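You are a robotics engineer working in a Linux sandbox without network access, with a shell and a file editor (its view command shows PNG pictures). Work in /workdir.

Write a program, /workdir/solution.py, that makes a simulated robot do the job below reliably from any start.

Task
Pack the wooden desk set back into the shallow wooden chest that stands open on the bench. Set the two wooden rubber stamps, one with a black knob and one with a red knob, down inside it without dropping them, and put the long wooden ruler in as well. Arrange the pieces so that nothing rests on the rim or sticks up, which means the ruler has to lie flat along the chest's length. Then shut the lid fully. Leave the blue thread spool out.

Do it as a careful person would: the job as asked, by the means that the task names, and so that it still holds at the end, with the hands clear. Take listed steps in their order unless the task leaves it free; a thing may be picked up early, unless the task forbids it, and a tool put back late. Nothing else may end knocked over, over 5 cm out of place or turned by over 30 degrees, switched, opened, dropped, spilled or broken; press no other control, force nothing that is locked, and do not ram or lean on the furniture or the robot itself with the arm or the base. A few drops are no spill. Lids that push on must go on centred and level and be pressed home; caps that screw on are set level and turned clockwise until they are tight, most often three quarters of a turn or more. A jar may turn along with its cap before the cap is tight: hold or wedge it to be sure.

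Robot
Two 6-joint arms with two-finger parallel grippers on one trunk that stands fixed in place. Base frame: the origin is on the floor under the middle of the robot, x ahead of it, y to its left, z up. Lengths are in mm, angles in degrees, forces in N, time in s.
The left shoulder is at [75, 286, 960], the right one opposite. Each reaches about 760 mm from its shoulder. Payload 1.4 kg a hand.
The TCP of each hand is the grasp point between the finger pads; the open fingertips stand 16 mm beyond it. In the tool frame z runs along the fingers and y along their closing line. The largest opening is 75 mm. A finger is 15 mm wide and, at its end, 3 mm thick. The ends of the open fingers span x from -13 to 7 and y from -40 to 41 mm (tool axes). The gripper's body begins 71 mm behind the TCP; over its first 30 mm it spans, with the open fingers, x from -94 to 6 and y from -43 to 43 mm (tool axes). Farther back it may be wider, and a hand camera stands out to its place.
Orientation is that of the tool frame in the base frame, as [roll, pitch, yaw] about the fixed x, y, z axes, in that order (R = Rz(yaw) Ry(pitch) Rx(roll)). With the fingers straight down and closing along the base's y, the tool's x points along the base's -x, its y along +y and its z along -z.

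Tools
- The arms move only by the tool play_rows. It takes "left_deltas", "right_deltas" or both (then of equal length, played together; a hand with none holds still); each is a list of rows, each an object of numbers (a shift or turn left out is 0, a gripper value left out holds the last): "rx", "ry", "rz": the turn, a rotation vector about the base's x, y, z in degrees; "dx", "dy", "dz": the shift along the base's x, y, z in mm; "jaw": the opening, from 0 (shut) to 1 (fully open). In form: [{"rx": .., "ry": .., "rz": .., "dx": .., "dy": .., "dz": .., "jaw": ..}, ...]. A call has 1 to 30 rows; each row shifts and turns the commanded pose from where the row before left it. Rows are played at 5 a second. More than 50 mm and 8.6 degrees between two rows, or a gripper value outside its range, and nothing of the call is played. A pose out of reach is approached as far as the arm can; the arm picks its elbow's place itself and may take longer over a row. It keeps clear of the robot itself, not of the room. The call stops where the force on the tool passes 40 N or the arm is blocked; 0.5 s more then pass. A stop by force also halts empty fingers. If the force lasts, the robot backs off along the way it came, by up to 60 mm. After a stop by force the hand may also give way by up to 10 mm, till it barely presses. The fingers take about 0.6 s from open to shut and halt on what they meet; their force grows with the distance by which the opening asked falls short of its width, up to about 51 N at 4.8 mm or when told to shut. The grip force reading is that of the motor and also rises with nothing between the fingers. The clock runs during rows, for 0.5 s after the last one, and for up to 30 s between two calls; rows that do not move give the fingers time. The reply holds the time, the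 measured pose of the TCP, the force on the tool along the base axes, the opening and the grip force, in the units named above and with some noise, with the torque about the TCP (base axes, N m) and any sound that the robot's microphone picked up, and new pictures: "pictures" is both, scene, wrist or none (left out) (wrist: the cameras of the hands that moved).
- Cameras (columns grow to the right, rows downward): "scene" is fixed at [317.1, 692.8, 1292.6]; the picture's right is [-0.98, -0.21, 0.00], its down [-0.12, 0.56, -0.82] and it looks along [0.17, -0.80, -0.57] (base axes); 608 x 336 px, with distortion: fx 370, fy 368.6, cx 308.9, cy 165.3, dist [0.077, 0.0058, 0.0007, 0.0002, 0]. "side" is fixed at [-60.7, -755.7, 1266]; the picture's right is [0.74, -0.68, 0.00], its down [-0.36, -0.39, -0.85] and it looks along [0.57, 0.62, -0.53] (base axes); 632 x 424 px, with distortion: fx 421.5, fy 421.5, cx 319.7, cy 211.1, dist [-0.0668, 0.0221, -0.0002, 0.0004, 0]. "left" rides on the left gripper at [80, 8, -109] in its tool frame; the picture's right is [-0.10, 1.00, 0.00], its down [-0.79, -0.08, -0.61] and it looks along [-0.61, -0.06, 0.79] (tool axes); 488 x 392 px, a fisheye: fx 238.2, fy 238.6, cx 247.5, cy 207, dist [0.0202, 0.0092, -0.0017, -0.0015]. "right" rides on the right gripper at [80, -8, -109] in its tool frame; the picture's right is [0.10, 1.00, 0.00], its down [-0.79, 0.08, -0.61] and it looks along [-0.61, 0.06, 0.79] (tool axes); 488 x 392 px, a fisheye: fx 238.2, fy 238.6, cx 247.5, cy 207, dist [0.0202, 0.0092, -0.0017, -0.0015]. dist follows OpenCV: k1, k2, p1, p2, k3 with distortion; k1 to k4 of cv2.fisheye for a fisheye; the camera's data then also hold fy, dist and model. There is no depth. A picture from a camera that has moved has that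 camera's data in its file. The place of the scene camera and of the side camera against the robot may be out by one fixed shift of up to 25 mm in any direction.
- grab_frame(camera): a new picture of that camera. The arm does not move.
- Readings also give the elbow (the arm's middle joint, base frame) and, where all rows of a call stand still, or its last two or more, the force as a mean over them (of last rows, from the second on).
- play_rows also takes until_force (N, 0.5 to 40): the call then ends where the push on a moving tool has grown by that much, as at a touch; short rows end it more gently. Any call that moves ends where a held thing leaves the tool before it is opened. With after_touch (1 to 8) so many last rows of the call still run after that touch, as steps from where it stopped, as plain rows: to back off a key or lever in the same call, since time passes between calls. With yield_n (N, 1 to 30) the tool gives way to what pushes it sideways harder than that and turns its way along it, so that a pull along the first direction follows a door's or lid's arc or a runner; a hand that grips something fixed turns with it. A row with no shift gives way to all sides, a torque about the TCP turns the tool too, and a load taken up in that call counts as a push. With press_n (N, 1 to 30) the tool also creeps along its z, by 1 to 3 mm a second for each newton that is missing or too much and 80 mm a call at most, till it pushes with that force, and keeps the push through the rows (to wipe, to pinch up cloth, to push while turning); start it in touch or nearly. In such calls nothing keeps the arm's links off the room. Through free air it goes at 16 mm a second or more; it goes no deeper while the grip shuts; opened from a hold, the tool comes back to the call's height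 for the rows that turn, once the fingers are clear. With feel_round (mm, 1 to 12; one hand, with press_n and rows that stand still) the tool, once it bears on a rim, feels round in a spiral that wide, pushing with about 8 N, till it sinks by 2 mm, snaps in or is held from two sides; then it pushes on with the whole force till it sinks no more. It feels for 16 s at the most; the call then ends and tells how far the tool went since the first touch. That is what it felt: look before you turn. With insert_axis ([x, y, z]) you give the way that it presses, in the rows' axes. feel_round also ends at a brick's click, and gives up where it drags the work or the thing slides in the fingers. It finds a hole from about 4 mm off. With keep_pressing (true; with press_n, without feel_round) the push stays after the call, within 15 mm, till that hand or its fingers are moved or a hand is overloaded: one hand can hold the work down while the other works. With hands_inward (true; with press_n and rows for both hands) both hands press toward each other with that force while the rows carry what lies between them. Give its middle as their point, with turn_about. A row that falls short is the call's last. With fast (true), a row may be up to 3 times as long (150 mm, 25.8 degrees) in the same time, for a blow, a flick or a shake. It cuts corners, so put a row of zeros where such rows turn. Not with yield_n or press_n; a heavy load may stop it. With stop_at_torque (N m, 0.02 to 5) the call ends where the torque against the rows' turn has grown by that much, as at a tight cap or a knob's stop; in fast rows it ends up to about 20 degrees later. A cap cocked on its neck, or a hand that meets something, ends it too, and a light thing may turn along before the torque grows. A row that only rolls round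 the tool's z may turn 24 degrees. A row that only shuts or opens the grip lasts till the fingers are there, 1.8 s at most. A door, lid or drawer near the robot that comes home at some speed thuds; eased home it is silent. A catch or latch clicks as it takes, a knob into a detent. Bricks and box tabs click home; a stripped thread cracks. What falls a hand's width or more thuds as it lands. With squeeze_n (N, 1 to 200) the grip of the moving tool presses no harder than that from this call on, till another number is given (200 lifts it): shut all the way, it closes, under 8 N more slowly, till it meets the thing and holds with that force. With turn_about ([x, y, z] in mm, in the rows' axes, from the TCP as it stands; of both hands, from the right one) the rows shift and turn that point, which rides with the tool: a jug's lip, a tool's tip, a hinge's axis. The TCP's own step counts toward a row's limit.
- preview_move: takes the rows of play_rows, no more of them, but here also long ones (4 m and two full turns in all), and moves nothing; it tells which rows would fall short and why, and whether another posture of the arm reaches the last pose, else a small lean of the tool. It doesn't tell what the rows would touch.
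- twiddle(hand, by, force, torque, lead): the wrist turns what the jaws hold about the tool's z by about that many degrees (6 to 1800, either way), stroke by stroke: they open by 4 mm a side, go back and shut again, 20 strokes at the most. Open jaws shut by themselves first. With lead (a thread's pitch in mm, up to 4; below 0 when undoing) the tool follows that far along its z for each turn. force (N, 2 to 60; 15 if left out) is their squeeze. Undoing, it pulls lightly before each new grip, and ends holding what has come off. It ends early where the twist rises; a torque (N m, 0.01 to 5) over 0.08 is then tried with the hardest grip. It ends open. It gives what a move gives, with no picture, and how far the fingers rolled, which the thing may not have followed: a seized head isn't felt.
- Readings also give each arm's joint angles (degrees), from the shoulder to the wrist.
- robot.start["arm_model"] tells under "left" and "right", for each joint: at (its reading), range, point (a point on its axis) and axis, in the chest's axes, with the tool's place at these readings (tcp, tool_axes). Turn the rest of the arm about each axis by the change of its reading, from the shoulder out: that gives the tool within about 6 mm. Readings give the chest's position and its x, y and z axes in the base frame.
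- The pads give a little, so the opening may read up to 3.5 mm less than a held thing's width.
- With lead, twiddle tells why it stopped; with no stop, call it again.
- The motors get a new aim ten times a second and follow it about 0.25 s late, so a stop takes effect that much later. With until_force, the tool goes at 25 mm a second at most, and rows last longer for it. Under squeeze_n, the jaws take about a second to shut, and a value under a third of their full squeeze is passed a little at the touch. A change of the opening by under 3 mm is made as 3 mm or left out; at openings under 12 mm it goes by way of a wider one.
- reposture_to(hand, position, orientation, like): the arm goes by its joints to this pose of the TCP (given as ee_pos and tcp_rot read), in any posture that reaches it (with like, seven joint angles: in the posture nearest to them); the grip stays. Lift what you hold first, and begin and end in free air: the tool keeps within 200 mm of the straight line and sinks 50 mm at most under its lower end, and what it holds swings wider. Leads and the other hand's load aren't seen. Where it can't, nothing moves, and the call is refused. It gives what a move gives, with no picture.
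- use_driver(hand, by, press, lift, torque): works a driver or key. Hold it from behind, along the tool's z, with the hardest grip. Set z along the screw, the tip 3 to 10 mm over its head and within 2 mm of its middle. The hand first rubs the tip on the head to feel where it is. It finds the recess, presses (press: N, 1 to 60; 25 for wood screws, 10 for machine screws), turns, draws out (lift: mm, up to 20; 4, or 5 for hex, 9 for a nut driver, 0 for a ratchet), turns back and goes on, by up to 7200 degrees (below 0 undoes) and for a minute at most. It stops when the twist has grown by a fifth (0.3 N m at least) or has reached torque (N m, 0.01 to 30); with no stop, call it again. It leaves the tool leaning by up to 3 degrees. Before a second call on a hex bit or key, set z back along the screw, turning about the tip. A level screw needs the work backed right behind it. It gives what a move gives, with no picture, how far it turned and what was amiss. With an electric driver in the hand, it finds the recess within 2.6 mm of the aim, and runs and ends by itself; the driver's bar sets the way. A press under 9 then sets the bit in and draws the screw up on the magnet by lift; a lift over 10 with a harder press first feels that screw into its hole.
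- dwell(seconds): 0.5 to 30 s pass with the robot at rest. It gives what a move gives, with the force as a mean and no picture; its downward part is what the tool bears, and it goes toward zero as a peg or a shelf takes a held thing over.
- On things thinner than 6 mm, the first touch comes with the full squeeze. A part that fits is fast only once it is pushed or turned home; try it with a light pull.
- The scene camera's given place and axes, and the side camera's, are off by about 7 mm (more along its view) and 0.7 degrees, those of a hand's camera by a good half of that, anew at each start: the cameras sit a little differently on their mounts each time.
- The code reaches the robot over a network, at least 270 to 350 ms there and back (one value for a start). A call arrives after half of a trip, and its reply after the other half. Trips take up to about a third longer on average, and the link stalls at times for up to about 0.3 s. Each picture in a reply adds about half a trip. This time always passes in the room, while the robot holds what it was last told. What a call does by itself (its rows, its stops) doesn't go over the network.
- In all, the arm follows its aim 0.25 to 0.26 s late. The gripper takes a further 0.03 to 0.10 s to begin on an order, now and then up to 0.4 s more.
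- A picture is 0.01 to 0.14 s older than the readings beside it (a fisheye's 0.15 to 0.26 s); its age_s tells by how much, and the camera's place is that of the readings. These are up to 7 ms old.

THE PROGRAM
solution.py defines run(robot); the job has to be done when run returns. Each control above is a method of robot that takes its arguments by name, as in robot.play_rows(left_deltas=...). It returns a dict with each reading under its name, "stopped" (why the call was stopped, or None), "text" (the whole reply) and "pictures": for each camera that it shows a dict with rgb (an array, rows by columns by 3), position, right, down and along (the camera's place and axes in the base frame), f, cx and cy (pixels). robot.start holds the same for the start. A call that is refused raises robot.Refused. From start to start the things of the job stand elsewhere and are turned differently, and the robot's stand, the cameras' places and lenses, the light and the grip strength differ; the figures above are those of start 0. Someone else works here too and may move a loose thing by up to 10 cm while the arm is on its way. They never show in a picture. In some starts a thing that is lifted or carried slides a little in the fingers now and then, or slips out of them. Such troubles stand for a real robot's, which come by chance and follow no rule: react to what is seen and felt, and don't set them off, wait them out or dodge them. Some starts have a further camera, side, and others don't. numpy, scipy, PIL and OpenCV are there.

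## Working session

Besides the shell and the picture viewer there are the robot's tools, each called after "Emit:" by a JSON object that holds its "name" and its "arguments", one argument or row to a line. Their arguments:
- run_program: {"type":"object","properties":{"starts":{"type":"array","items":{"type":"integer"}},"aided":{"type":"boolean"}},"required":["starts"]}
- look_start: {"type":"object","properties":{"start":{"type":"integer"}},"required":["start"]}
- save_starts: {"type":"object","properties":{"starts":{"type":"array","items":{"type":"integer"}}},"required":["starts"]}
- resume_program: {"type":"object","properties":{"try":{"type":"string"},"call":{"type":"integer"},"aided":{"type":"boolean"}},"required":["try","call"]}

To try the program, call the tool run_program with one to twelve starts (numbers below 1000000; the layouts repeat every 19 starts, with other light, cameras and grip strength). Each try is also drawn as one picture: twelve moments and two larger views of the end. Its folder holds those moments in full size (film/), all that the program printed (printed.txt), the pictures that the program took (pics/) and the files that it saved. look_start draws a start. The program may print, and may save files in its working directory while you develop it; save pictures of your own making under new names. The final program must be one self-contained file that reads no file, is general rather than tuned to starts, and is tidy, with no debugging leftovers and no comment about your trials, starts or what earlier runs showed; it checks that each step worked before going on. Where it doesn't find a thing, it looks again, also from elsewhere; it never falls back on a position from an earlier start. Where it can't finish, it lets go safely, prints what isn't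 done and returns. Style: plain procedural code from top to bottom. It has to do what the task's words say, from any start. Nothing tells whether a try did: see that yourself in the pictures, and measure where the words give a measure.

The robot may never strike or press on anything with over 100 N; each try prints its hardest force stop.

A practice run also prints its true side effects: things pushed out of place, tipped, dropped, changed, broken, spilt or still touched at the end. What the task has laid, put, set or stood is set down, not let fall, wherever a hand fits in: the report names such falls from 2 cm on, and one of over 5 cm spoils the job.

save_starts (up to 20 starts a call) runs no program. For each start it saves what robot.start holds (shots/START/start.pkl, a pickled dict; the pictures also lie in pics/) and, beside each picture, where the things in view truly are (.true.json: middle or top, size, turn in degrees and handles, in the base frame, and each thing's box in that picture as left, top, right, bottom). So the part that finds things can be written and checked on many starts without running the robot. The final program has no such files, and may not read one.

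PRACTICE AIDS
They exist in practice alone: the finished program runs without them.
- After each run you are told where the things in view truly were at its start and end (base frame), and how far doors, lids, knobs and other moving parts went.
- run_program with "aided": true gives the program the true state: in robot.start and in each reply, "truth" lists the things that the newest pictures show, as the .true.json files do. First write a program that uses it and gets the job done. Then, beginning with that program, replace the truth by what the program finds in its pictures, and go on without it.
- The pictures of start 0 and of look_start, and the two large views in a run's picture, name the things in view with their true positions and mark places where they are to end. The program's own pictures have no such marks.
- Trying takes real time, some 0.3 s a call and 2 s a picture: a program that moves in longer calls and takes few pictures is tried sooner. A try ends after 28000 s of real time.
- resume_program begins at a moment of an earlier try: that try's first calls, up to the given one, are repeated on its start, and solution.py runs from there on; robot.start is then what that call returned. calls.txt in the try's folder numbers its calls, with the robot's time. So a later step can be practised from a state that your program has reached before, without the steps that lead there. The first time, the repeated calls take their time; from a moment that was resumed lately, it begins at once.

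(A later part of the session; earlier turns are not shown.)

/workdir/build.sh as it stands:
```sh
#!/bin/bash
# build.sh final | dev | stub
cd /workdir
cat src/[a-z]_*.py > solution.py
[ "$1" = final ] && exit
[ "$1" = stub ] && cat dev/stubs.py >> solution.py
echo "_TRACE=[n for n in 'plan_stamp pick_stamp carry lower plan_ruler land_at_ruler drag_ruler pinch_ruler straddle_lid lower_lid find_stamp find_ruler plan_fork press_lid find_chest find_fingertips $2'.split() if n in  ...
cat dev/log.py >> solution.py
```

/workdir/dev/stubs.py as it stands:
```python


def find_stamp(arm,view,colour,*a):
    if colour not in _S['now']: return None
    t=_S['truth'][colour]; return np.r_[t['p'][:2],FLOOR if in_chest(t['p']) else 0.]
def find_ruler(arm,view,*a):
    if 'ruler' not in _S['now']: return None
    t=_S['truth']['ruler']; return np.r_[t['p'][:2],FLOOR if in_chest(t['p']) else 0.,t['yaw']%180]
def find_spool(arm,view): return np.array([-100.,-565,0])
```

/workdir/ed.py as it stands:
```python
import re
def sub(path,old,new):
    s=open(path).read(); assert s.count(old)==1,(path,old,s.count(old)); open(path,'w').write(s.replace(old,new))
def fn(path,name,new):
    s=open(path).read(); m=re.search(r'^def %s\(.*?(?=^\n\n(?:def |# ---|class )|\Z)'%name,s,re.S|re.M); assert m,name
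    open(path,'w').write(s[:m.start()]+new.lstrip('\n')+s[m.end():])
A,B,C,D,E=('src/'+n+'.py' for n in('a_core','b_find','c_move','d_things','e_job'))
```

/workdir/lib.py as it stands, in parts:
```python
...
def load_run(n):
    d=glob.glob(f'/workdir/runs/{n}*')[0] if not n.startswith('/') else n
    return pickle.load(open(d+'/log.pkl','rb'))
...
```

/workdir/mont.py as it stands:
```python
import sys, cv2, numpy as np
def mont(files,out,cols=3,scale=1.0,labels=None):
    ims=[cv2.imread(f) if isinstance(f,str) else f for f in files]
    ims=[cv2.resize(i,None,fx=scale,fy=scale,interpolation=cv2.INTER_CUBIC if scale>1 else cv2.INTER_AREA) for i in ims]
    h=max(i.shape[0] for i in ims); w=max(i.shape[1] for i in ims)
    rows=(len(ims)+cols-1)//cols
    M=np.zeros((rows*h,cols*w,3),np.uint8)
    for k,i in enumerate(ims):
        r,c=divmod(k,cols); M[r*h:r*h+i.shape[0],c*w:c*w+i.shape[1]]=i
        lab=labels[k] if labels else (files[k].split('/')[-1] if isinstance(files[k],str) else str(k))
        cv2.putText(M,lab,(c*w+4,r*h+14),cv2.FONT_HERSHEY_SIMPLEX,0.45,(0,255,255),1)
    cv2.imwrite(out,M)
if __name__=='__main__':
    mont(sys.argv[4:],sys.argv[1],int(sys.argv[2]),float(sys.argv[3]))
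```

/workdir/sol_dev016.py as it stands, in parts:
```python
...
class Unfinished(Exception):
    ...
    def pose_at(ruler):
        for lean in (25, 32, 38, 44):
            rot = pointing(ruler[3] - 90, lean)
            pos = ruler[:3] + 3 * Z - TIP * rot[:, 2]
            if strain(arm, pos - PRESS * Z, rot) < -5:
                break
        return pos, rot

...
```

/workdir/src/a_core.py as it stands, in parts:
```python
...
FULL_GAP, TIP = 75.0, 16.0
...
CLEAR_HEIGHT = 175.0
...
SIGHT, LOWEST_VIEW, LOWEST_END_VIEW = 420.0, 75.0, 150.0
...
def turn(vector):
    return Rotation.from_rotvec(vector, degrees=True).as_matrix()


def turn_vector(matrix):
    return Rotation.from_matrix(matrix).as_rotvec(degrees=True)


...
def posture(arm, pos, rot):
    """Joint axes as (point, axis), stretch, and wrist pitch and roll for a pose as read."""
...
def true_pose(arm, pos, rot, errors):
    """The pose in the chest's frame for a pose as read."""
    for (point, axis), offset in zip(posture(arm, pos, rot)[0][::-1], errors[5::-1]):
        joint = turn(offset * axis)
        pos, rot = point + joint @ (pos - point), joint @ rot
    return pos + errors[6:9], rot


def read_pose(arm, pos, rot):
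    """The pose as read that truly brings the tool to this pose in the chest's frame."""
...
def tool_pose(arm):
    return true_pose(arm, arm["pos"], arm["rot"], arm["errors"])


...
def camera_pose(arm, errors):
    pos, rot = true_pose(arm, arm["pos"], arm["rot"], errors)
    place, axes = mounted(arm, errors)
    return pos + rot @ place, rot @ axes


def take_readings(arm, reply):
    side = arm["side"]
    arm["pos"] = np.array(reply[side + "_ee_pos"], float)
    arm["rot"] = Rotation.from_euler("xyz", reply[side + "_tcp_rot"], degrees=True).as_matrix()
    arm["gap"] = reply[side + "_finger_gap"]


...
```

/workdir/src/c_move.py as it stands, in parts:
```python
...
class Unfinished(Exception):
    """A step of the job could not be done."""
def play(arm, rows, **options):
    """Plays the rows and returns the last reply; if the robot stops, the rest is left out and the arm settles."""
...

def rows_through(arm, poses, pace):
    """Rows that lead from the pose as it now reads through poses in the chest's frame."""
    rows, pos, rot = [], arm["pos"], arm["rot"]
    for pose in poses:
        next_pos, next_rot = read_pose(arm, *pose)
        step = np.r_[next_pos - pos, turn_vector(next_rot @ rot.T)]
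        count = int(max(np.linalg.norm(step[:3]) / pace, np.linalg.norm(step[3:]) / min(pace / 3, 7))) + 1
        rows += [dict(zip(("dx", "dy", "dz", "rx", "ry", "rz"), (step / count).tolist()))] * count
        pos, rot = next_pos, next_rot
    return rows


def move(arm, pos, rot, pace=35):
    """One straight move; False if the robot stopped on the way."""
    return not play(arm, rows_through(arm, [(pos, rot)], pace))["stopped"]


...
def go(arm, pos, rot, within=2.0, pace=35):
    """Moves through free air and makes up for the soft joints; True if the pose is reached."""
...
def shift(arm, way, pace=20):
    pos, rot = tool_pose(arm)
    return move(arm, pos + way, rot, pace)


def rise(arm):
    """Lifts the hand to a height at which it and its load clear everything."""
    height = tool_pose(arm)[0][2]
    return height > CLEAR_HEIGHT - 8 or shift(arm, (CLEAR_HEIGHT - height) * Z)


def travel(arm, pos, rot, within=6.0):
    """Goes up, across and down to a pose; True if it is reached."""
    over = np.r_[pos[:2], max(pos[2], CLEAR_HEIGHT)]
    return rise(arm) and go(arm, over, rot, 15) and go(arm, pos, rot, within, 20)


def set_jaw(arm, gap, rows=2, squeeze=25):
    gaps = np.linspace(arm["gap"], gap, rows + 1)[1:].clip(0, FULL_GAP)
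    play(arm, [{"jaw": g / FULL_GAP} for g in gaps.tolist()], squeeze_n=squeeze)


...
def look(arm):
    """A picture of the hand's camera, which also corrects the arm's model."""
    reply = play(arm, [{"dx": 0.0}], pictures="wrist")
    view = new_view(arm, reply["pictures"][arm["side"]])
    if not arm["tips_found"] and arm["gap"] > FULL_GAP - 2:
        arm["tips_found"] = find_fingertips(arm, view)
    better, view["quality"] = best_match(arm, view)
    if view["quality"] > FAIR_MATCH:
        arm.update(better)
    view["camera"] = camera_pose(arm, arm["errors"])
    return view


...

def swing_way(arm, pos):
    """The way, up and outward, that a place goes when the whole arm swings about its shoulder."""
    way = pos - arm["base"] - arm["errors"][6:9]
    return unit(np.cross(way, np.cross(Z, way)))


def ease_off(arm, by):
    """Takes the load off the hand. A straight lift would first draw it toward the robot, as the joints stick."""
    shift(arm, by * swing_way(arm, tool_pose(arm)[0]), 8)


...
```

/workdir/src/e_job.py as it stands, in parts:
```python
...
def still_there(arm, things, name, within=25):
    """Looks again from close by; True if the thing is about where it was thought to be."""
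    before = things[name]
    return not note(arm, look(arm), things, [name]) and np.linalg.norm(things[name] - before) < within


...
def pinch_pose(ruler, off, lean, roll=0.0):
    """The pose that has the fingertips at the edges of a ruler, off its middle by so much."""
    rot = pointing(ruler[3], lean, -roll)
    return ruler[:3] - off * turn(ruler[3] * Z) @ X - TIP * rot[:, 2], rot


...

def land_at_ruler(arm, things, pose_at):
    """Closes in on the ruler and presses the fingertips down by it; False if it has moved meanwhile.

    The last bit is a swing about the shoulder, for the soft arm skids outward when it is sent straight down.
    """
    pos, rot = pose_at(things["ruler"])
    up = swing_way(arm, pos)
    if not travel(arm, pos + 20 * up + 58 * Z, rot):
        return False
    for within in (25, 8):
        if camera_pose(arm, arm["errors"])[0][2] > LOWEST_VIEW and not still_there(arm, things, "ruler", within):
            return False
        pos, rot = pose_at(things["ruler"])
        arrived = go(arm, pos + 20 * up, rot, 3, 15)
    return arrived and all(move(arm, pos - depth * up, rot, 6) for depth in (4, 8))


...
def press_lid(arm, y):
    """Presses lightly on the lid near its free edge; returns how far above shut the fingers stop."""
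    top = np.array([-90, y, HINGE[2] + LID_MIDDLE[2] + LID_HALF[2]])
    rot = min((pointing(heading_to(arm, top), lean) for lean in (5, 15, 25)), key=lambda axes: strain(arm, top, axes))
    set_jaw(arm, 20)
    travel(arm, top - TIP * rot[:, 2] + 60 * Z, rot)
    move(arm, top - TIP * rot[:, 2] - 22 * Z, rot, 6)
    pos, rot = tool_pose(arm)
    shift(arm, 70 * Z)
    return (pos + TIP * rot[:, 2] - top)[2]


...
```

```bash
cd /workdir && cat t63.py; tail -22 runs/023_start129/trace.txt | cut -c1-220; python3 - <<'E'
from lib import *
D=load_run('023_start129'); arm=dict([l for l in D['looks'] if l['arm']['side']=='left'][-1]['arm'])
n0=D['looks'][-1]['n']
for i in range(n0+20,len(D['log'])+1):
    n,k,r=D['log'][i-1]; rows=k.get('left_deltas') or []
    s=np.sum([[x.get(c,0) for c in('dx','dy','dz')] for x in rows],0) if rows else 0
    take_readings(arm,r); p,R=tool_pose(arm); lid=[e['now'] for e in r.get('truth',[]) if 'lid' in e['name']]
    print(i,len(rows),s,'tcp',p,'gap',arm['gap'],np.array(r['left_joint angles']),np.array(r['left_ft_force']),lid,(r['stopped'] or '')[:110])
E
```

```text
from lib import *
D=load_run(sys.argv[1]); L=D['log']; a,b=int(sys.argv[2]),int(sys.argv[3])
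for j in range(a-1,min(b,len(L))):
    nm,k,r=L[j]; side='left' if 'left_deltas' in k else 'right'
    arm=dict([l for l in D['looks'] if l['arm']['side']==side and l['n']<=j+1][-1]['arm']); take_readings(arm,r); pos,rot=tool_pose(arm)
    rows=k[side+'_deltas']; cmd=np.array([[x.get(q,0) for q in('dx','dy','dz','rx','ry','rz')] for x in rows]).sum(0)
    low=min((pos+TIP*rot[:,2]+sg*arm['gap']/2*rot[:,1] for sg in(-1,1)),key=lambda p:p[2]-(p[0]<0)*0+p[0])
    lid=[e['now'] for e in r.get('truth',[]) if e['name']=='silverware chest lid']; s=''
    if lid:
        corner=HINGE+turn(lid[0]*Y)@(LID_MIDDLE+LID_HALF*[-1,0,-1]); along=unit(rot[:,2]*[1,0,1])
        s='tip in lid frame %s'%((low-corner)@turn(lid[0]*Y))[[0,2]]
    print(j+1,cmd[:3],'low',low,'lean %d'%np.degrees(np.arctan2(rot[0,2],-rot[2,2])),'gap',arm['gap'],'F',np.array(r[side+'_ft_force']),lid,s,'THUD'*('thud' in r['text']))
[100 185.1] plan_fork  -> (left,R,190.0) 
[101 189.9]     go [-154.8 -417.7  527. ] True calls 1 err [ 1.6  0.  -7.8] [-0.2  1.3 -0.6]
[103 194.8]     go [ 91.3 184.5 408.5] True calls 1 err [0.3 3.5 4. ] [-0.7 -0.6 -0.1]
[103 194.8]     go [ 91.3 184.5 408.5] True calls 0 err [0.3 3.5 4. ] [-0.7 -0.6 -0.1]
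[104 195.8]   look#25 left [ 89.3 186.9 412.3] q 0.70 inn [-2.3 -1.2 -0.2] gap 75.1 bl(57,-70,12 y-94 t0) re(54,-160,12 y-93 t0) ru(-46,-55,12 y-90 t0) lid 92.0
[104 195.8] line_up left [ 91.3 184.5 408.5] R -> True at [ 89.3 186.9 412.3] gap 75.1
[105 197.5]     go [141.3 184.5 408.5] True calls 1 err [-2.4  2.5  0.8] [ 0.7 -0.2  0.3]
[105 197.5]     go [141.3 184.5 408.5] True calls 0 err [-2.4  2.5  0.8] [ 0.7 -0.2  0.3]
[106 198.6]   look#26 left [137.7 185.4 409.6] q 0.71 inn [-1.2 -1.6  0.3] gap 75.1 bl(57,-70,12 y-94 t0) re(54,-160,12 y-93 t0) ru(-46,-55,12 y-90 t0) lid 92.0
[106 198.6] line_up left [141.3 184.5 408.5] R -> True at [137.7 185.4 409.6] gap 75.1
[108 201.7]     go [151.3 184.5 375.5] True calls 2 err [ 1.8 -2.1  1. ] [-0.4 -0.3 -0. ]
[110 204.4]     go [151.3 184.5 338.5] True calls 2 err [ 2.5 -0.2 -0.1] [-0.  -0.2 -0. ]
[110 204.4] straddle_lid left R 190.0 -> True at [153.7 184.4 338.4] gap 75.1
[141 246.2] HEARD heard: thud
[146 259.2] NOTE left hand out of reach, approached as far as the arm can: row 1 (row 1: the arm would meet the robot's body; short by 13.0 mm and 4.0 degrees)
[146 259.2] lower_lid left R 190.0 -> None at [-144.8  181.9  108.5] gap 74.0
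[148 263.9] NOTE left hand out of reach, approached as far as the arm can: row 1 (row 1: the arm would meet the robot's body; short by 17.0 mm and 0.0 degrees)
[149 267.4]     go [-91.4 190.2 185.8] True calls 1 err [-10.6  -0.2  -8.9] [-1.7 -0.  -1.3]
[150 268.4]     go [-91.4 190.2 185.8] True calls 1 err [ 0.4 -0.6 -0.2] [-0.8 -0.1  0.2]
[152 273.7] press_lid left 190.0 -> -6.0 at [-88.5 190.  172.8] gap 20.2
[153 276.1]     go [-143.1  245.8  516.3] True calls 1 err [-0.8  1.3  0.6] [ 0.4  0.7 -0.1]
[153 276.1] END bl(57,-70,12 y-94 t0) re(54,-160,12 y-93 t0) ru(-45,-55,12 y-90 t0) lid -0.0
126 1 [0 0 0] tcp [-30.8 183.8 282.8] gap 42.1 [ 27.3  39.1   0.  137.6 -18.8 125.3 -66.2] [-1.4  1.5  0.9] [43.8] 
127 4 [-24.8   0.5 -29.2] tcp [-56.4 183.6 255.3] gap 42.1 [ 29.8  44.6   0.  141.1 -25.9 125.8 -63.9] [0.1 0.2 1.1] [35.9] 
128 1 [0 0 0] tcp [-56.7 183.7 255. ] gap 42.1 [ 29.8  44.7   0.  141.1 -25.9 125.8 -64. ] [0.6 0.1 1.1] [35.8] 
129 1 [0 0 0] tcp [-56.9 183.7 254.8] gap 49.4 [ 29.8  44.7   0.  141.1 -25.9 125.8 -63.9] [0.1 0.2 0.8] [35.0] 
130 4 [-17.5   0.7 -30.7] tcp [-76.  185.8 221.8] gap 49.4 [ 31.4  53.1   0.  141.8 -33.5 126.1 -61.7] [-1.1  0.3  2.7] [27.1] 
131 1 [0 0 0] tcp [-76.1 185.6 221.9] gap 49.4 [ 31.5  53.1   0.  141.8 -33.5 126.1 -61.7] [-0.7 -0.8  1.2] [27.0] 
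132 1 [0 0 0] tcp [-75.8 185.8 221.7] gap 57.5 [ 31.5  53.3   0.  141.9 -33.9 126.2 -61.8] [-0.7 -0.4  1.2] [26.1] 
133 4 [-12.1  -1.3 -29.1] tcp [-90.4 185.3 192.6] gap 57.5 [ 33.7  61.6   0.  140.7 -39.6 127.4 -59.3] [-0.7  1.4  2.2] [19.1] 
134 1 [0 0 0] tcp [-90.4 185.4 192.6] gap 57.5 [ 33.6  61.6   0.  140.7 -39.6 127.4 -59.3] [-1.5  0.8  1.6] [19.1] 
135 1 [0 0 0] tcp [-90.2 185.3 192.2] gap 66.7 [ 33.7  61.8   0.  140.5 -39.8 127.6 -59.3] [-0.1  0.2  0.1] [17.9] 
136 3 [ -4.8  -0.7 -28.6] tcp [-97.5 185.7 162.7] gap 66.7 [ 34.6  69.3   0.  137.  -42.3 127.7 -57.6] [-1.5  1.1  1.4] [11.5] 
137 1 [0 0 0] tcp [-97.4 185.6 162.7] gap 66.7 [ 34.6  69.3   0.  137.  -42.3 127.7 -57.6] [-0.9  0.5  0.9] [11.5] 
138 1 [0 0 0] tcp [-97.3 185.8 162.9] gap 71.0 [ 34.6  69.3   0.  136.9 -42.3 127.8 -57.6] [-0.9  1.1  0.1] [11.0] 
139 3 [ -5.2  -1.2 -21.6] tcp [-103.9  186.   140.1] gap 71.0 [ 35.5  75.3   0.  134.4 -45.6 128.  -57.1] [-1.2  1.2  2.1] [5.3] 
140 1 [0 0 0] tcp [-103.9  186.   140.1] gap 71.0 [ 35.5  75.3   0.  134.4 -45.6 127.9 -57.1] [-1.7  0.8  0.6] [5.3] 
141 1 [0 0 0] tcp [-96.6 183.7 143.7] gap 74.0 [ 35.4  75.4   0.  134.1 -47.5 129.2 -57.3] [-0.8 -0.1 -1.4] [-0.0] 
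142 2 [ -9.1   0.8 -17.2] tcp [-94.2 181.5 141.4] gap 73.7 [ 36.6  77.    0.  132.4 -47.4 131.6 -57.4] [-1.  -2.8  7.8] [-0.0] 
143 1 [0 0 0] tcp [-93.8 181.2 141.5] gap 73.7 [ 36.6  77.    0.  132.3 -47.4 131.6 -57.4] [-1.4 -0.7  9.3] [-0.0] 
144 11 [-14.3   3.4 -16.2] tcp [-96.2 186.5 140.4] gap 73.4 [ 36.7  78.4   0.  131.7 -47.6 133.5 -57.2] [ 0.   1.1 13.2] [-0.0] 
145 29 [-41.4  -0.2  -8.9] tcp [-144.8  181.9  108.5] gap 74.0 [ 42.5  83.5   0.  133.3 -47.2 128.5 -47.5] [ 0.8 -0.4  1. ] [-0.0] 
146 6 [24.9  7.5 76.7] tcp [-144.8  181.9  108.5] gap 74.0 [ 42.5  83.5   0.  133.3 -47.2 128.5 -47.5] [1.8 0.1 1.3] [-0.0] 
147 2 [0 0 0] tcp [-143.3  182.9  111.6] gap 20.5 [ 43.   83.7   0.  133.3 -47.7 130.3 -47.1] [0.3 0.1 2.4] [-0.0] 
148 4 [ 0.3 -0.3 63.5] tcp [-143.3  182.9  111.7] gap 20.5 [ 43.   83.7   0.  133.3 -47.7 130.3 -47.1] [0.4 0.6 1.2] [-0.0] 
149 13 [46.1  8.  72.9] tcp [-102.  190.  177.] gap 20.2 [  5.3  51.6   0.  126.5  -1.1  88.7  -5.6] [ 0.3 -1.1 -2.9] [-0.0] 
150 1 [10.6  0.5  9.1] tcp [-91.  189.5 185.7] gap 20.2 [  5.4  50.4   0.  124.3   2.3  89.7  -4.1] [-0.2 -0.1 -2.2] [-0.0] 
151 14 [ -0.8   0.7 -82. ] tcp [-87.4 190.2 119.8] gap 20.2 [  5.7  65.2   0.  116.9  -4.7  90.6  -3.7] [-1.8  0.9 15.6] [-0.0] 
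152 4 [ 0.4 -0.  70.2] tcp [-88.5 190.  172.8] gap 20.2 [  5.8  53.3   0.  123.    0.5  90.7  -3.5] [ 2.4  0.3 -4.6] [-0.0] 
153 8 [-55.6  53.1 345.2] tcp [-143.9  247.2  516.8] gap 20.2 [ -6.4  -0.9   0.  105.5  76.1  90.4  -6.6] [-3.8 -3.3 -4.3] [-0.0] 
```

```bash
cd /workdir && python3 - <<'E'
from ed import *
fn(C,'rows_through','''
def rows_through(arm, poses, pace):
    """Rows that lead from the pose as it now reads through poses in the chest's frame.

    They begin and end gently, as the outstretched arm is easily set swaying.
    """
    steps, pos, rot = [], arm["pos"], arm["rot"]
    for pose in poses:
        next_pos, next_rot = read_pose(arm, *pose)
        step = np.r_[next_pos - pos, turn_vector(next_rot @ rot.T)]
        count = int(max(np.linalg.norm(step[:3]) / pace, np.linalg.norm(step[3:]) / min(pace / 3, 7))) + 1
        steps += [step / count] * count
        pos, rot = next_pos, next_rot
    eased = np.transpose([np.convolve(column, np.ones(4) / 4) for column in np.transpose(steps)])
    return [dict(zip(("dx", "dy", "dz", "rx", "ry", "rz"), row)) for row in eased.tolist()]
''')
fn(C,'rise','''
def rise(arm):
    """Lifts the hand to a height at which it and its load clear everything; False if it is stopped well below."""
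    short = CLEAR_HEIGHT - tool_pose(arm)[0][2]
    return short < 8 or shift(arm, short * Z) or tool_pose(arm)[0][2] > CLEAR_HEIGHT - 35
''')
sub(C,'''    """A picture of the hand's camera, which also corrects the arm's model."""
    reply = play(arm, [{"dx": 0.0}], pictures="wrist")
''','''    """A picture of the hand's camera, taken at rest, which also corrects the arm's model."""
    for rest in (1, 4, 8):
        before = arm["pos"]
        reply = play(arm, [{"dx": 0.0}] * rest, pictures="wrist")
        if np.linalg.norm(arm["pos"] - before) < 1.5:
            break
''')
fn(C,'swing_way','''
def swung(arm, pos, rot, by):
    """Where a pose goes when the whole arm swings up and outward about its shoulder, by so many millimetres."""
    pos, rot = read_pose(arm, pos, rot)
    shoulder, axis = posture(arm, pos, rot)[0][1]
    swing = turn(-np.degrees(by / np.linalg.norm(pos - shoulder)) * axis)
    return true_pose(arm, shoulder + swing @ (pos - shoulder), swing @ rot, arm["errors"])
''')
sub(C,"    shift(arm, by * swing_way(arm, tool_pose(arm)[0]), 8)","    move(arm, *swung(arm, *tool_pose(arm), by), 8)")
fn(E,'land_at_ruler','''
def land_at_ruler(arm, things, pose_at):
    """Closes in on the ruler and presses the fingertips down by it; False if it has moved meanwhile.

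    The last bit is a swing about the shoulder, for the soft arm skids outward when it is sent straight down.
    """
    pos, rot = swung(arm, *pose_at(things["ruler"]), 20)
    if not travel(arm, pos + 58 * Z, rot):
        return False
    for within in (25, 8):
        if camera_pose(arm, arm["errors"])[0][2] > LOWEST_VIEW and not still_there(arm, things, "ruler", within):
            return False
        pose = pose_at(things["ruler"])
        arrived = go(arm, *swung(arm, *pose, 20), 3, 15)
    return arrived and all(move(arm, *swung(arm, *pose, -depth), 6) for depth in (4, 8))
''')
sub(E,'''    set_jaw(arm, 20)
    travel(arm, top - TIP * rot[:, 2] + 60 * Z, rot)
    move(''','''    if not travel(arm, top - TIP * rot[:, 2] + 60 * Z, rot):
        raise Unfinished("the hand does not get over the lid to try it")
    set_jaw(arm, 20)
    move(''')
E
python3 - <<'E'
import os; os.chdir('/workdir')
from lib import *
D=load_run('023_start144'); arm=D['looks'][28]['arm']; p,R=pinch_pose(np.array([-38,-403,0,83.3]),100,25)
for by in (0,20,-8):
    q,S=swung(arm,p,R,by); print(q-p,turn_vector(S@R.T),posture(arm,*read_pose(arm,q,S))[1])
E
./build.sh dev
```

```text
[-0.  0.  0.] [ 0. -0.  0.] 503.2794359905814
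[15.3 -1.4 13.6] [-0.2 -1.8  0. ] 503.279436807207
[-6.2  0.6 -5.3] [0.1 0.7 0. ] 503.2794356539094
```

Emit:
{"name": "run_program", "arguments": {
  "starts": [134,144,125,129,153,163,148,139],
  "aided": true
}}

```text
start 134: the program ran to its end; ended at 482 s after 215 calls; force stops 0; side effects: none; picture: runs/026_start134/film.png
truly, at the start (base frame, mm): rubber stamp middle [440.0, -140.0, 492.0], turned -90.0 degrees; silverware chest top [540.0, 185.0, 468.0], turned -90.0 degrees; rubber stamp middle [440.0, -260.0, 492.0], turned -90.0 degrees; ruler middle [540.0, -240.0, 456.0], turned -90.0 degrees; silverware chest lid middle [693.0, 185.0, 681.0], turned to 92.0 degrees (shut 0.0, open 92.0)
truly, at the end (base frame, mm): rubber stamp middle [604.0, 117.0, 504.0], turned -74.0 degrees; silverware chest top [540.0, 185.0, 468.0], turned -90.0 degrees; rubber stamp middle [597.0, 256.0, 504.0], turned -42.0 degrees; ruler middle [519.0, 135.0, 468.0], turned -90.0 degrees; silverware chest lid middle [540.0, 185.0, 555.0], turned to -0.0 degrees (shut 0.0, open 92.0)
truly, parts that move: silverware chest lid turns from 0 (shut) to 92 (open) degrees: 92 at the start, -0 to 92 on the way, -0 at the end; box corner sash lock turns from 0 (shut) to 80 (open) degrees: -0 at the start, -0 to -0 on the way, -0 at the end
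Done: the stamps and the ruler are in the chest, and its lid is shut.
t 481.9 calls 215 looks 37 ['[110 253.8] MOVED ruler [   0. -425.] [  26. -471.] -90.0', '[128 295.1] MOVED ruler [  26. -471.] [  -4. -405.] -91.0']

start 144: the program ran to its end; ended at 449 s after 198 calls; force stops 0; side effects: none; picture: runs/026_start144/film.png
truly, at the start (base frame, mm): rubber stamp middle [440.0, -140.0, 492.0], turned -90.0 degrees; silverware chest top [540.0, 185.0, 468.0], turned -90.0 degrees; rubber stamp middle [440.0, -260.0, 492.0], turned -90.0 degrees; ruler middle [540.0, -240.0, 456.0], turned -90.0 degrees; silverware chest lid middle [693.0, 185.0, 681.0], turned to 92.0 degrees (shut 0.0, open 92.0)
truly, at the end (base frame, mm): rubber stamp middle [601.0, 112.0, 504.0], turned -74.0 degrees; silverware chest top [540.0, 185.0, 468.0], turned -90.0 degrees; rubber stamp middle [597.0, 254.0, 504.0], turned -47.0 degrees; ruler middle [516.0, 128.0, 468.0], turned -91.0 degrees; silverware chest lid middle [540.0, 185.0, 555.0], turned to -0.0 degrees (shut 0.0, open 92.0)
truly, parts that move: silverware chest lid turns from 0 (shut) to 92 (open) degrees: 92 at the start, -0 to 92 on the way, -0 at the end; box corner sash lock turns from 0 (shut) to 80 (open) degrees: -0 at the start, -0 to -0 on the way, -0 at the end
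Done: the stamps and the ruler are in the chest, and its lid is shut.
t 449.1 calls 198 looks 33 ['[105 246.0] MOVED ruler [   0. -425.] [ -54. -400.] -91.0', '[130 301.8] MOVED ruler [ -62. -400.] [ -50. -402.] -91.0', '[140 327.2] STOP in row 11 (right hand): the arm was blocked; the commanded pose is now the measure bl(61,-73,']

start 125: the program ran to its end; ended at 644 s after 294 calls; force stops 0; side effects: none; picture: runs/026_start125/film.png
truly, at the start (base frame, mm): rubber stamp middle [440.0, -140.0, 492.0], turned -90.0 degrees; silverware chest top [540.0, 185.0, 468.0], turned -90.0 degrees; rubber stamp middle [440.0, -260.0, 492.0], turned -90.0 degrees; ruler middle [540.0, -240.0, 456.0], turned -90.0 degrees; silverware chest lid middle [693.0, 185.0, 681.0], turned to 92.0 degrees (shut 0.0, open 92.0)
truly, at the end (base frame, mm): rubber stamp middle [597.0, 119.0, 504.0], turned -74.0 degrees; silverware chest top [540.0, 185.0, 468.0], turned -90.0 degrees; rubber stamp middle [597.0, 254.0, 504.0], turned -103.0 degrees; ruler middle [514.0, 124.0, 468.0], turned -90.0 degrees; silverware chest lid middle [540.0, 185.0, 555.0], turned to -0.0 degrees (shut 0.0, open 92.0)
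truly, parts that move: silverware chest lid turns from 0 (shut) to 92 (open) degrees: 92 at the start, -0 to 92 on the way, -0 at the end; box corner sash lock turns from 0 (shut) to 80 (open) degrees: -0 at the start, -0 to -0 on the way, -0 at the end
Done: the stamps and the ruler are in the chest, and its lid is shut.
t 643.4 calls 294 looks 51 ['[108 242.3] MOVED ruler [   0. -425.] [ -28. -414.] -94.0', '[135 306.0] STOP in row 4 (right hand): the arm was blocked; the commanded pose is now the measured bl(57,-66,', '[140 316.9] STOP in row 12 (right hand): the arm was blocked; the commanded pose is now the measure bl(57,-66,', '[141 319.0] STOP in row 4 (right hand): the arm was blocked; the commanded pose is now the measured bl(57,-66,', '[160 359.9] STOP in row 11 (right hand): the arm was blocked; the commanded pose is now the measure bl(57,-66,', '[161 362.0] STOP in row 4 (right hand): the arm was blocked; the commanded pose is now the measured bl(57,-66,']

start 129: the program ran to its end; ended at 309 s after 142 calls; force stops 0; side effects: none; picture: runs/026_start129/film.png
truly, at the start (base frame, mm): rubber stamp middle [340.0, -240.0, 492.0], turned -90.0 degrees; silverware chest top [440.0, 85.0, 468.0], turned -90.0 degrees; rubber stamp middle [340.0, -360.0, 492.0], turned -90.0 degrees; ruler middle [440.0, -340.0, 456.0], turned -90.0 degrees; silverware chest lid middle [593.0, 85.0, 681.0], turned to 92.0 degrees (shut 0.0, open 92.0)
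truly, at the end (base frame, mm): rubber stamp middle [499.0, 15.0, 504.0], turned -94.0 degrees; silverware chest top [440.0, 85.0, 468.0], turned -90.0 degrees; rubber stamp middle [491.0, -76.0, 504.0], turned -93.0 degrees; ruler middle [390.0, 38.0, 468.0], turned -91.0 degrees; silverware chest lid middle [440.0, 85.0, 555.0], turned to -0.0 degrees (shut 0.0, open 92.0)
truly, parts that move: silverware chest lid turns from 0 (shut) to 92 (open) degrees: 92 at the start, -0 to 92 on the way, -0 at the end; box corner sash lock turns from 0 (shut) to 80 (open) degrees: -0 at the start, -0 to -0 on the way, -0 at the end; box corner window crank turns from 0 (shut) to 2160 (open) degrees: -0 at the start, -0 to -0 on the way, -0 at the end
Done: the stamps and the ruler are in the chest, and its lid is shut.
t 308.7 calls 142 looks 24 ['[132 277.6] HEARD heard: thud', '[137 291.7] NOTE the left forearm leant on something, up to 5 N']

start 153: the program ran to its end; ended at 502 s after 220 calls; force stops 0; side effects: none; picture: runs/026_start153/film.png
truly, at the start (base frame, mm): rubber stamp middle [440.0, -140.0, 492.0], turned -90.0 degrees; silverware chest top [540.0, 185.0, 468.0], turned -90.0 degrees; rubber stamp middle [440.0, -260.0, 492.0], turned -90.0 degrees; ruler middle [540.0, -240.0, 456.0], turned -90.0 degrees; silverware chest lid middle [693.0, 185.0, 681.0], turned to 92.0 degrees (shut 0.0, open 92.0)
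truly, at the end (base frame, mm): rubber stamp middle [604.0, 117.0, 504.0], turned -73.0 degrees; silverware chest top [540.0, 185.0, 468.0], turned -90.0 degrees; rubber stamp middle [595.0, 254.0, 504.0], turned -119.0 degrees; ruler middle [517.0, 136.0, 468.0], turned -88.0 degrees; silverware chest lid middle [540.0, 185.0, 555.0], turned to -0.0 degrees (shut 0.0, open 92.0)
truly, parts that move: silverware chest lid turns from 0 (shut) to 92 (open) degrees: 92 at the start, -0 to 92 on the way, -0 at the end; box corner sash lock turns from 0 (shut) to 80 (open) degrees: -0 at the start, -0 to -0 on the way, -0 at the end
Done: the stamps and the ruler are in the chest, and its lid is shut.
t 502.2 calls 220 looks 36 []

start 163: the program ran to its end; ended at 466 s after 209 calls; force stops 0; side effects: none; picture: runs/026_start163/film.png
truly, at the start (base frame, mm): rubber stamp middle [440.0, -140.0, 492.0], turned -90.0 degrees; silverware chest top [540.0, 185.0, 468.0], turned -90.0 degrees; rubber stamp middle [440.0, -260.0, 492.0], turned -90.0 degrees; ruler middle [540.0, -240.0, 456.0], turned -90.0 degrees; silverware chest lid middle [693.0, 185.0, 681.0], turned to 92.0 degrees (shut 0.0, open 92.0)
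truly, at the end (base frame, mm): rubber stamp middle [601.0, 114.0, 504.0], turned -74.0 degrees; silverware chest top [540.0, 185.0, 468.0], turned -90.0 degrees; rubber stamp middle [596.0, 254.0, 504.0], turned -46.0 degrees; ruler middle [514.0, 126.0, 468.0], turned -91.0 degrees; silverware chest lid middle [540.0, 185.0, 555.0], turned to -0.0 degrees (shut 0.0, open 92.0)
truly, parts that move: silverware chest lid turns from 0 (shut) to 92 (open) degrees: 92 at the start, -0 to 92 on the way, -0 at the end; box corner sash lock turns from 0 (shut) to 80 (open) degrees: -0 at the start, -0 to -0 on the way, -0 at the end
Done: the stamps and the ruler are in the chest, and its lid is shut.
t 466.3 calls 209 looks 36 ['[102 232.7] MOVED ruler [   0. -425.] [ -36. -413.] -95.0']

start 148: the program ran to its end; ended at 309 s after 139 calls; force stops 0; side effects: none; picture: runs/026_start148/film.png
truly, at the start (base frame, mm): rubber stamp middle [340.0, -240.0, 492.0], turned -90.0 degrees; silverware chest top [440.0, 85.0, 468.0], turned -90.0 degrees; rubber stamp middle [340.0, -360.0, 492.0], turned -90.0 degrees; ruler middle [440.0, -340.0, 456.0], turned -90.0 degrees; silverware chest lid middle [593.0, 85.0, 681.0], turned to 92.0 degrees (shut 0.0, open 92.0)
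truly, at the end (base frame, mm): rubber stamp middle [494.0, 13.0, 504.0], turned -95.0 degrees; silverware chest top [440.0, 85.0, 468.0], turned -90.0 degrees; rubber stamp middle [496.0, -73.0, 504.0], turned -93.0 degrees; ruler middle [392.0, 36.0, 468.0], turned -91.0 degrees; silverware chest lid middle [440.0, 85.0, 555.0], turned to -0.0 degrees (shut 0.0, open 92.0)
truly, parts that move: silverware chest lid turns from 0 (shut) to 92 (open) degrees: 92 at the start, -0 to 92 on the way, -0 at the end; box corner sash lock turns from 0 (shut) to 80 (open) degrees: -0 at the start, -0 to -0 on the way, -0 at the end
Done: the stamps and the ruler are in the chest, and its lid is shut.
t 308.6 calls 139 looks 24 ['[130 286.5] HEARD heard: thud', '[132 288.9] NOTE left hand out of reach, approached as far as the arm can: row 1 (row 1: the arm would meet th', '[133 290.1] NOTE left hand out of reach, approached as far as the arm can: row 1 (row 1: the arm would meet th']

start 139: the program ran to its end; ended at 367 s after 165 calls; force stops 0; side effects: none; picture: runs/026_start139/film.png
truly, at the start (base frame, mm): rubber stamp middle [340.0, -340.0, 492.0], turned -90.0 degrees; silverware chest top [440.0, -15.0, 468.0], turned -90.0 degrees; rubber stamp middle [340.0, -460.0, 492.0], turned -90.0 degrees; ruler middle [440.0, -440.0, 456.0], turned -90.0 degrees; silverware chest lid middle [593.0, -15.0, 681.0], turned to 92.0 degrees (shut 0.0, open 92.0)
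truly, at the end (base frame, mm): rubber stamp middle [496.0, -88.0, 504.0], turned -69.0 degrees; silverware chest top [440.0, -15.0, 468.0], turned -90.0 degrees; rubber stamp middle [495.0, 50.0, 504.0], turned -19.0 degrees; ruler middle [391.0, -45.0, 468.0], turned -91.0 degrees; silverware chest lid middle [440.0, -15.0, 555.0], turned to -0.0 degrees (shut 0.0, open 92.0)
truly, parts that move: silverware chest lid turns from 0 (shut) to 92 (open) degrees: 92 at the start, -0 to 92 on the way, -0 at the end; box corner sash lock turns from 0 (shut) to 80 (open) degrees: -0 at the start, -0 to -0 on the way, -0 at the end
Done: the stamps and the ruler are in the chest, and its lid is shut.
t 366.3 calls 165 looks 30 ['[65 150.0] MOVED ruler [   0. -425.] [  76. -481.] -89.0', '[83 190.5] MOVED ruler [  77. -482.] [  53. -406.] -95.0', '[158 345.5] HEARD heard: thud']
```

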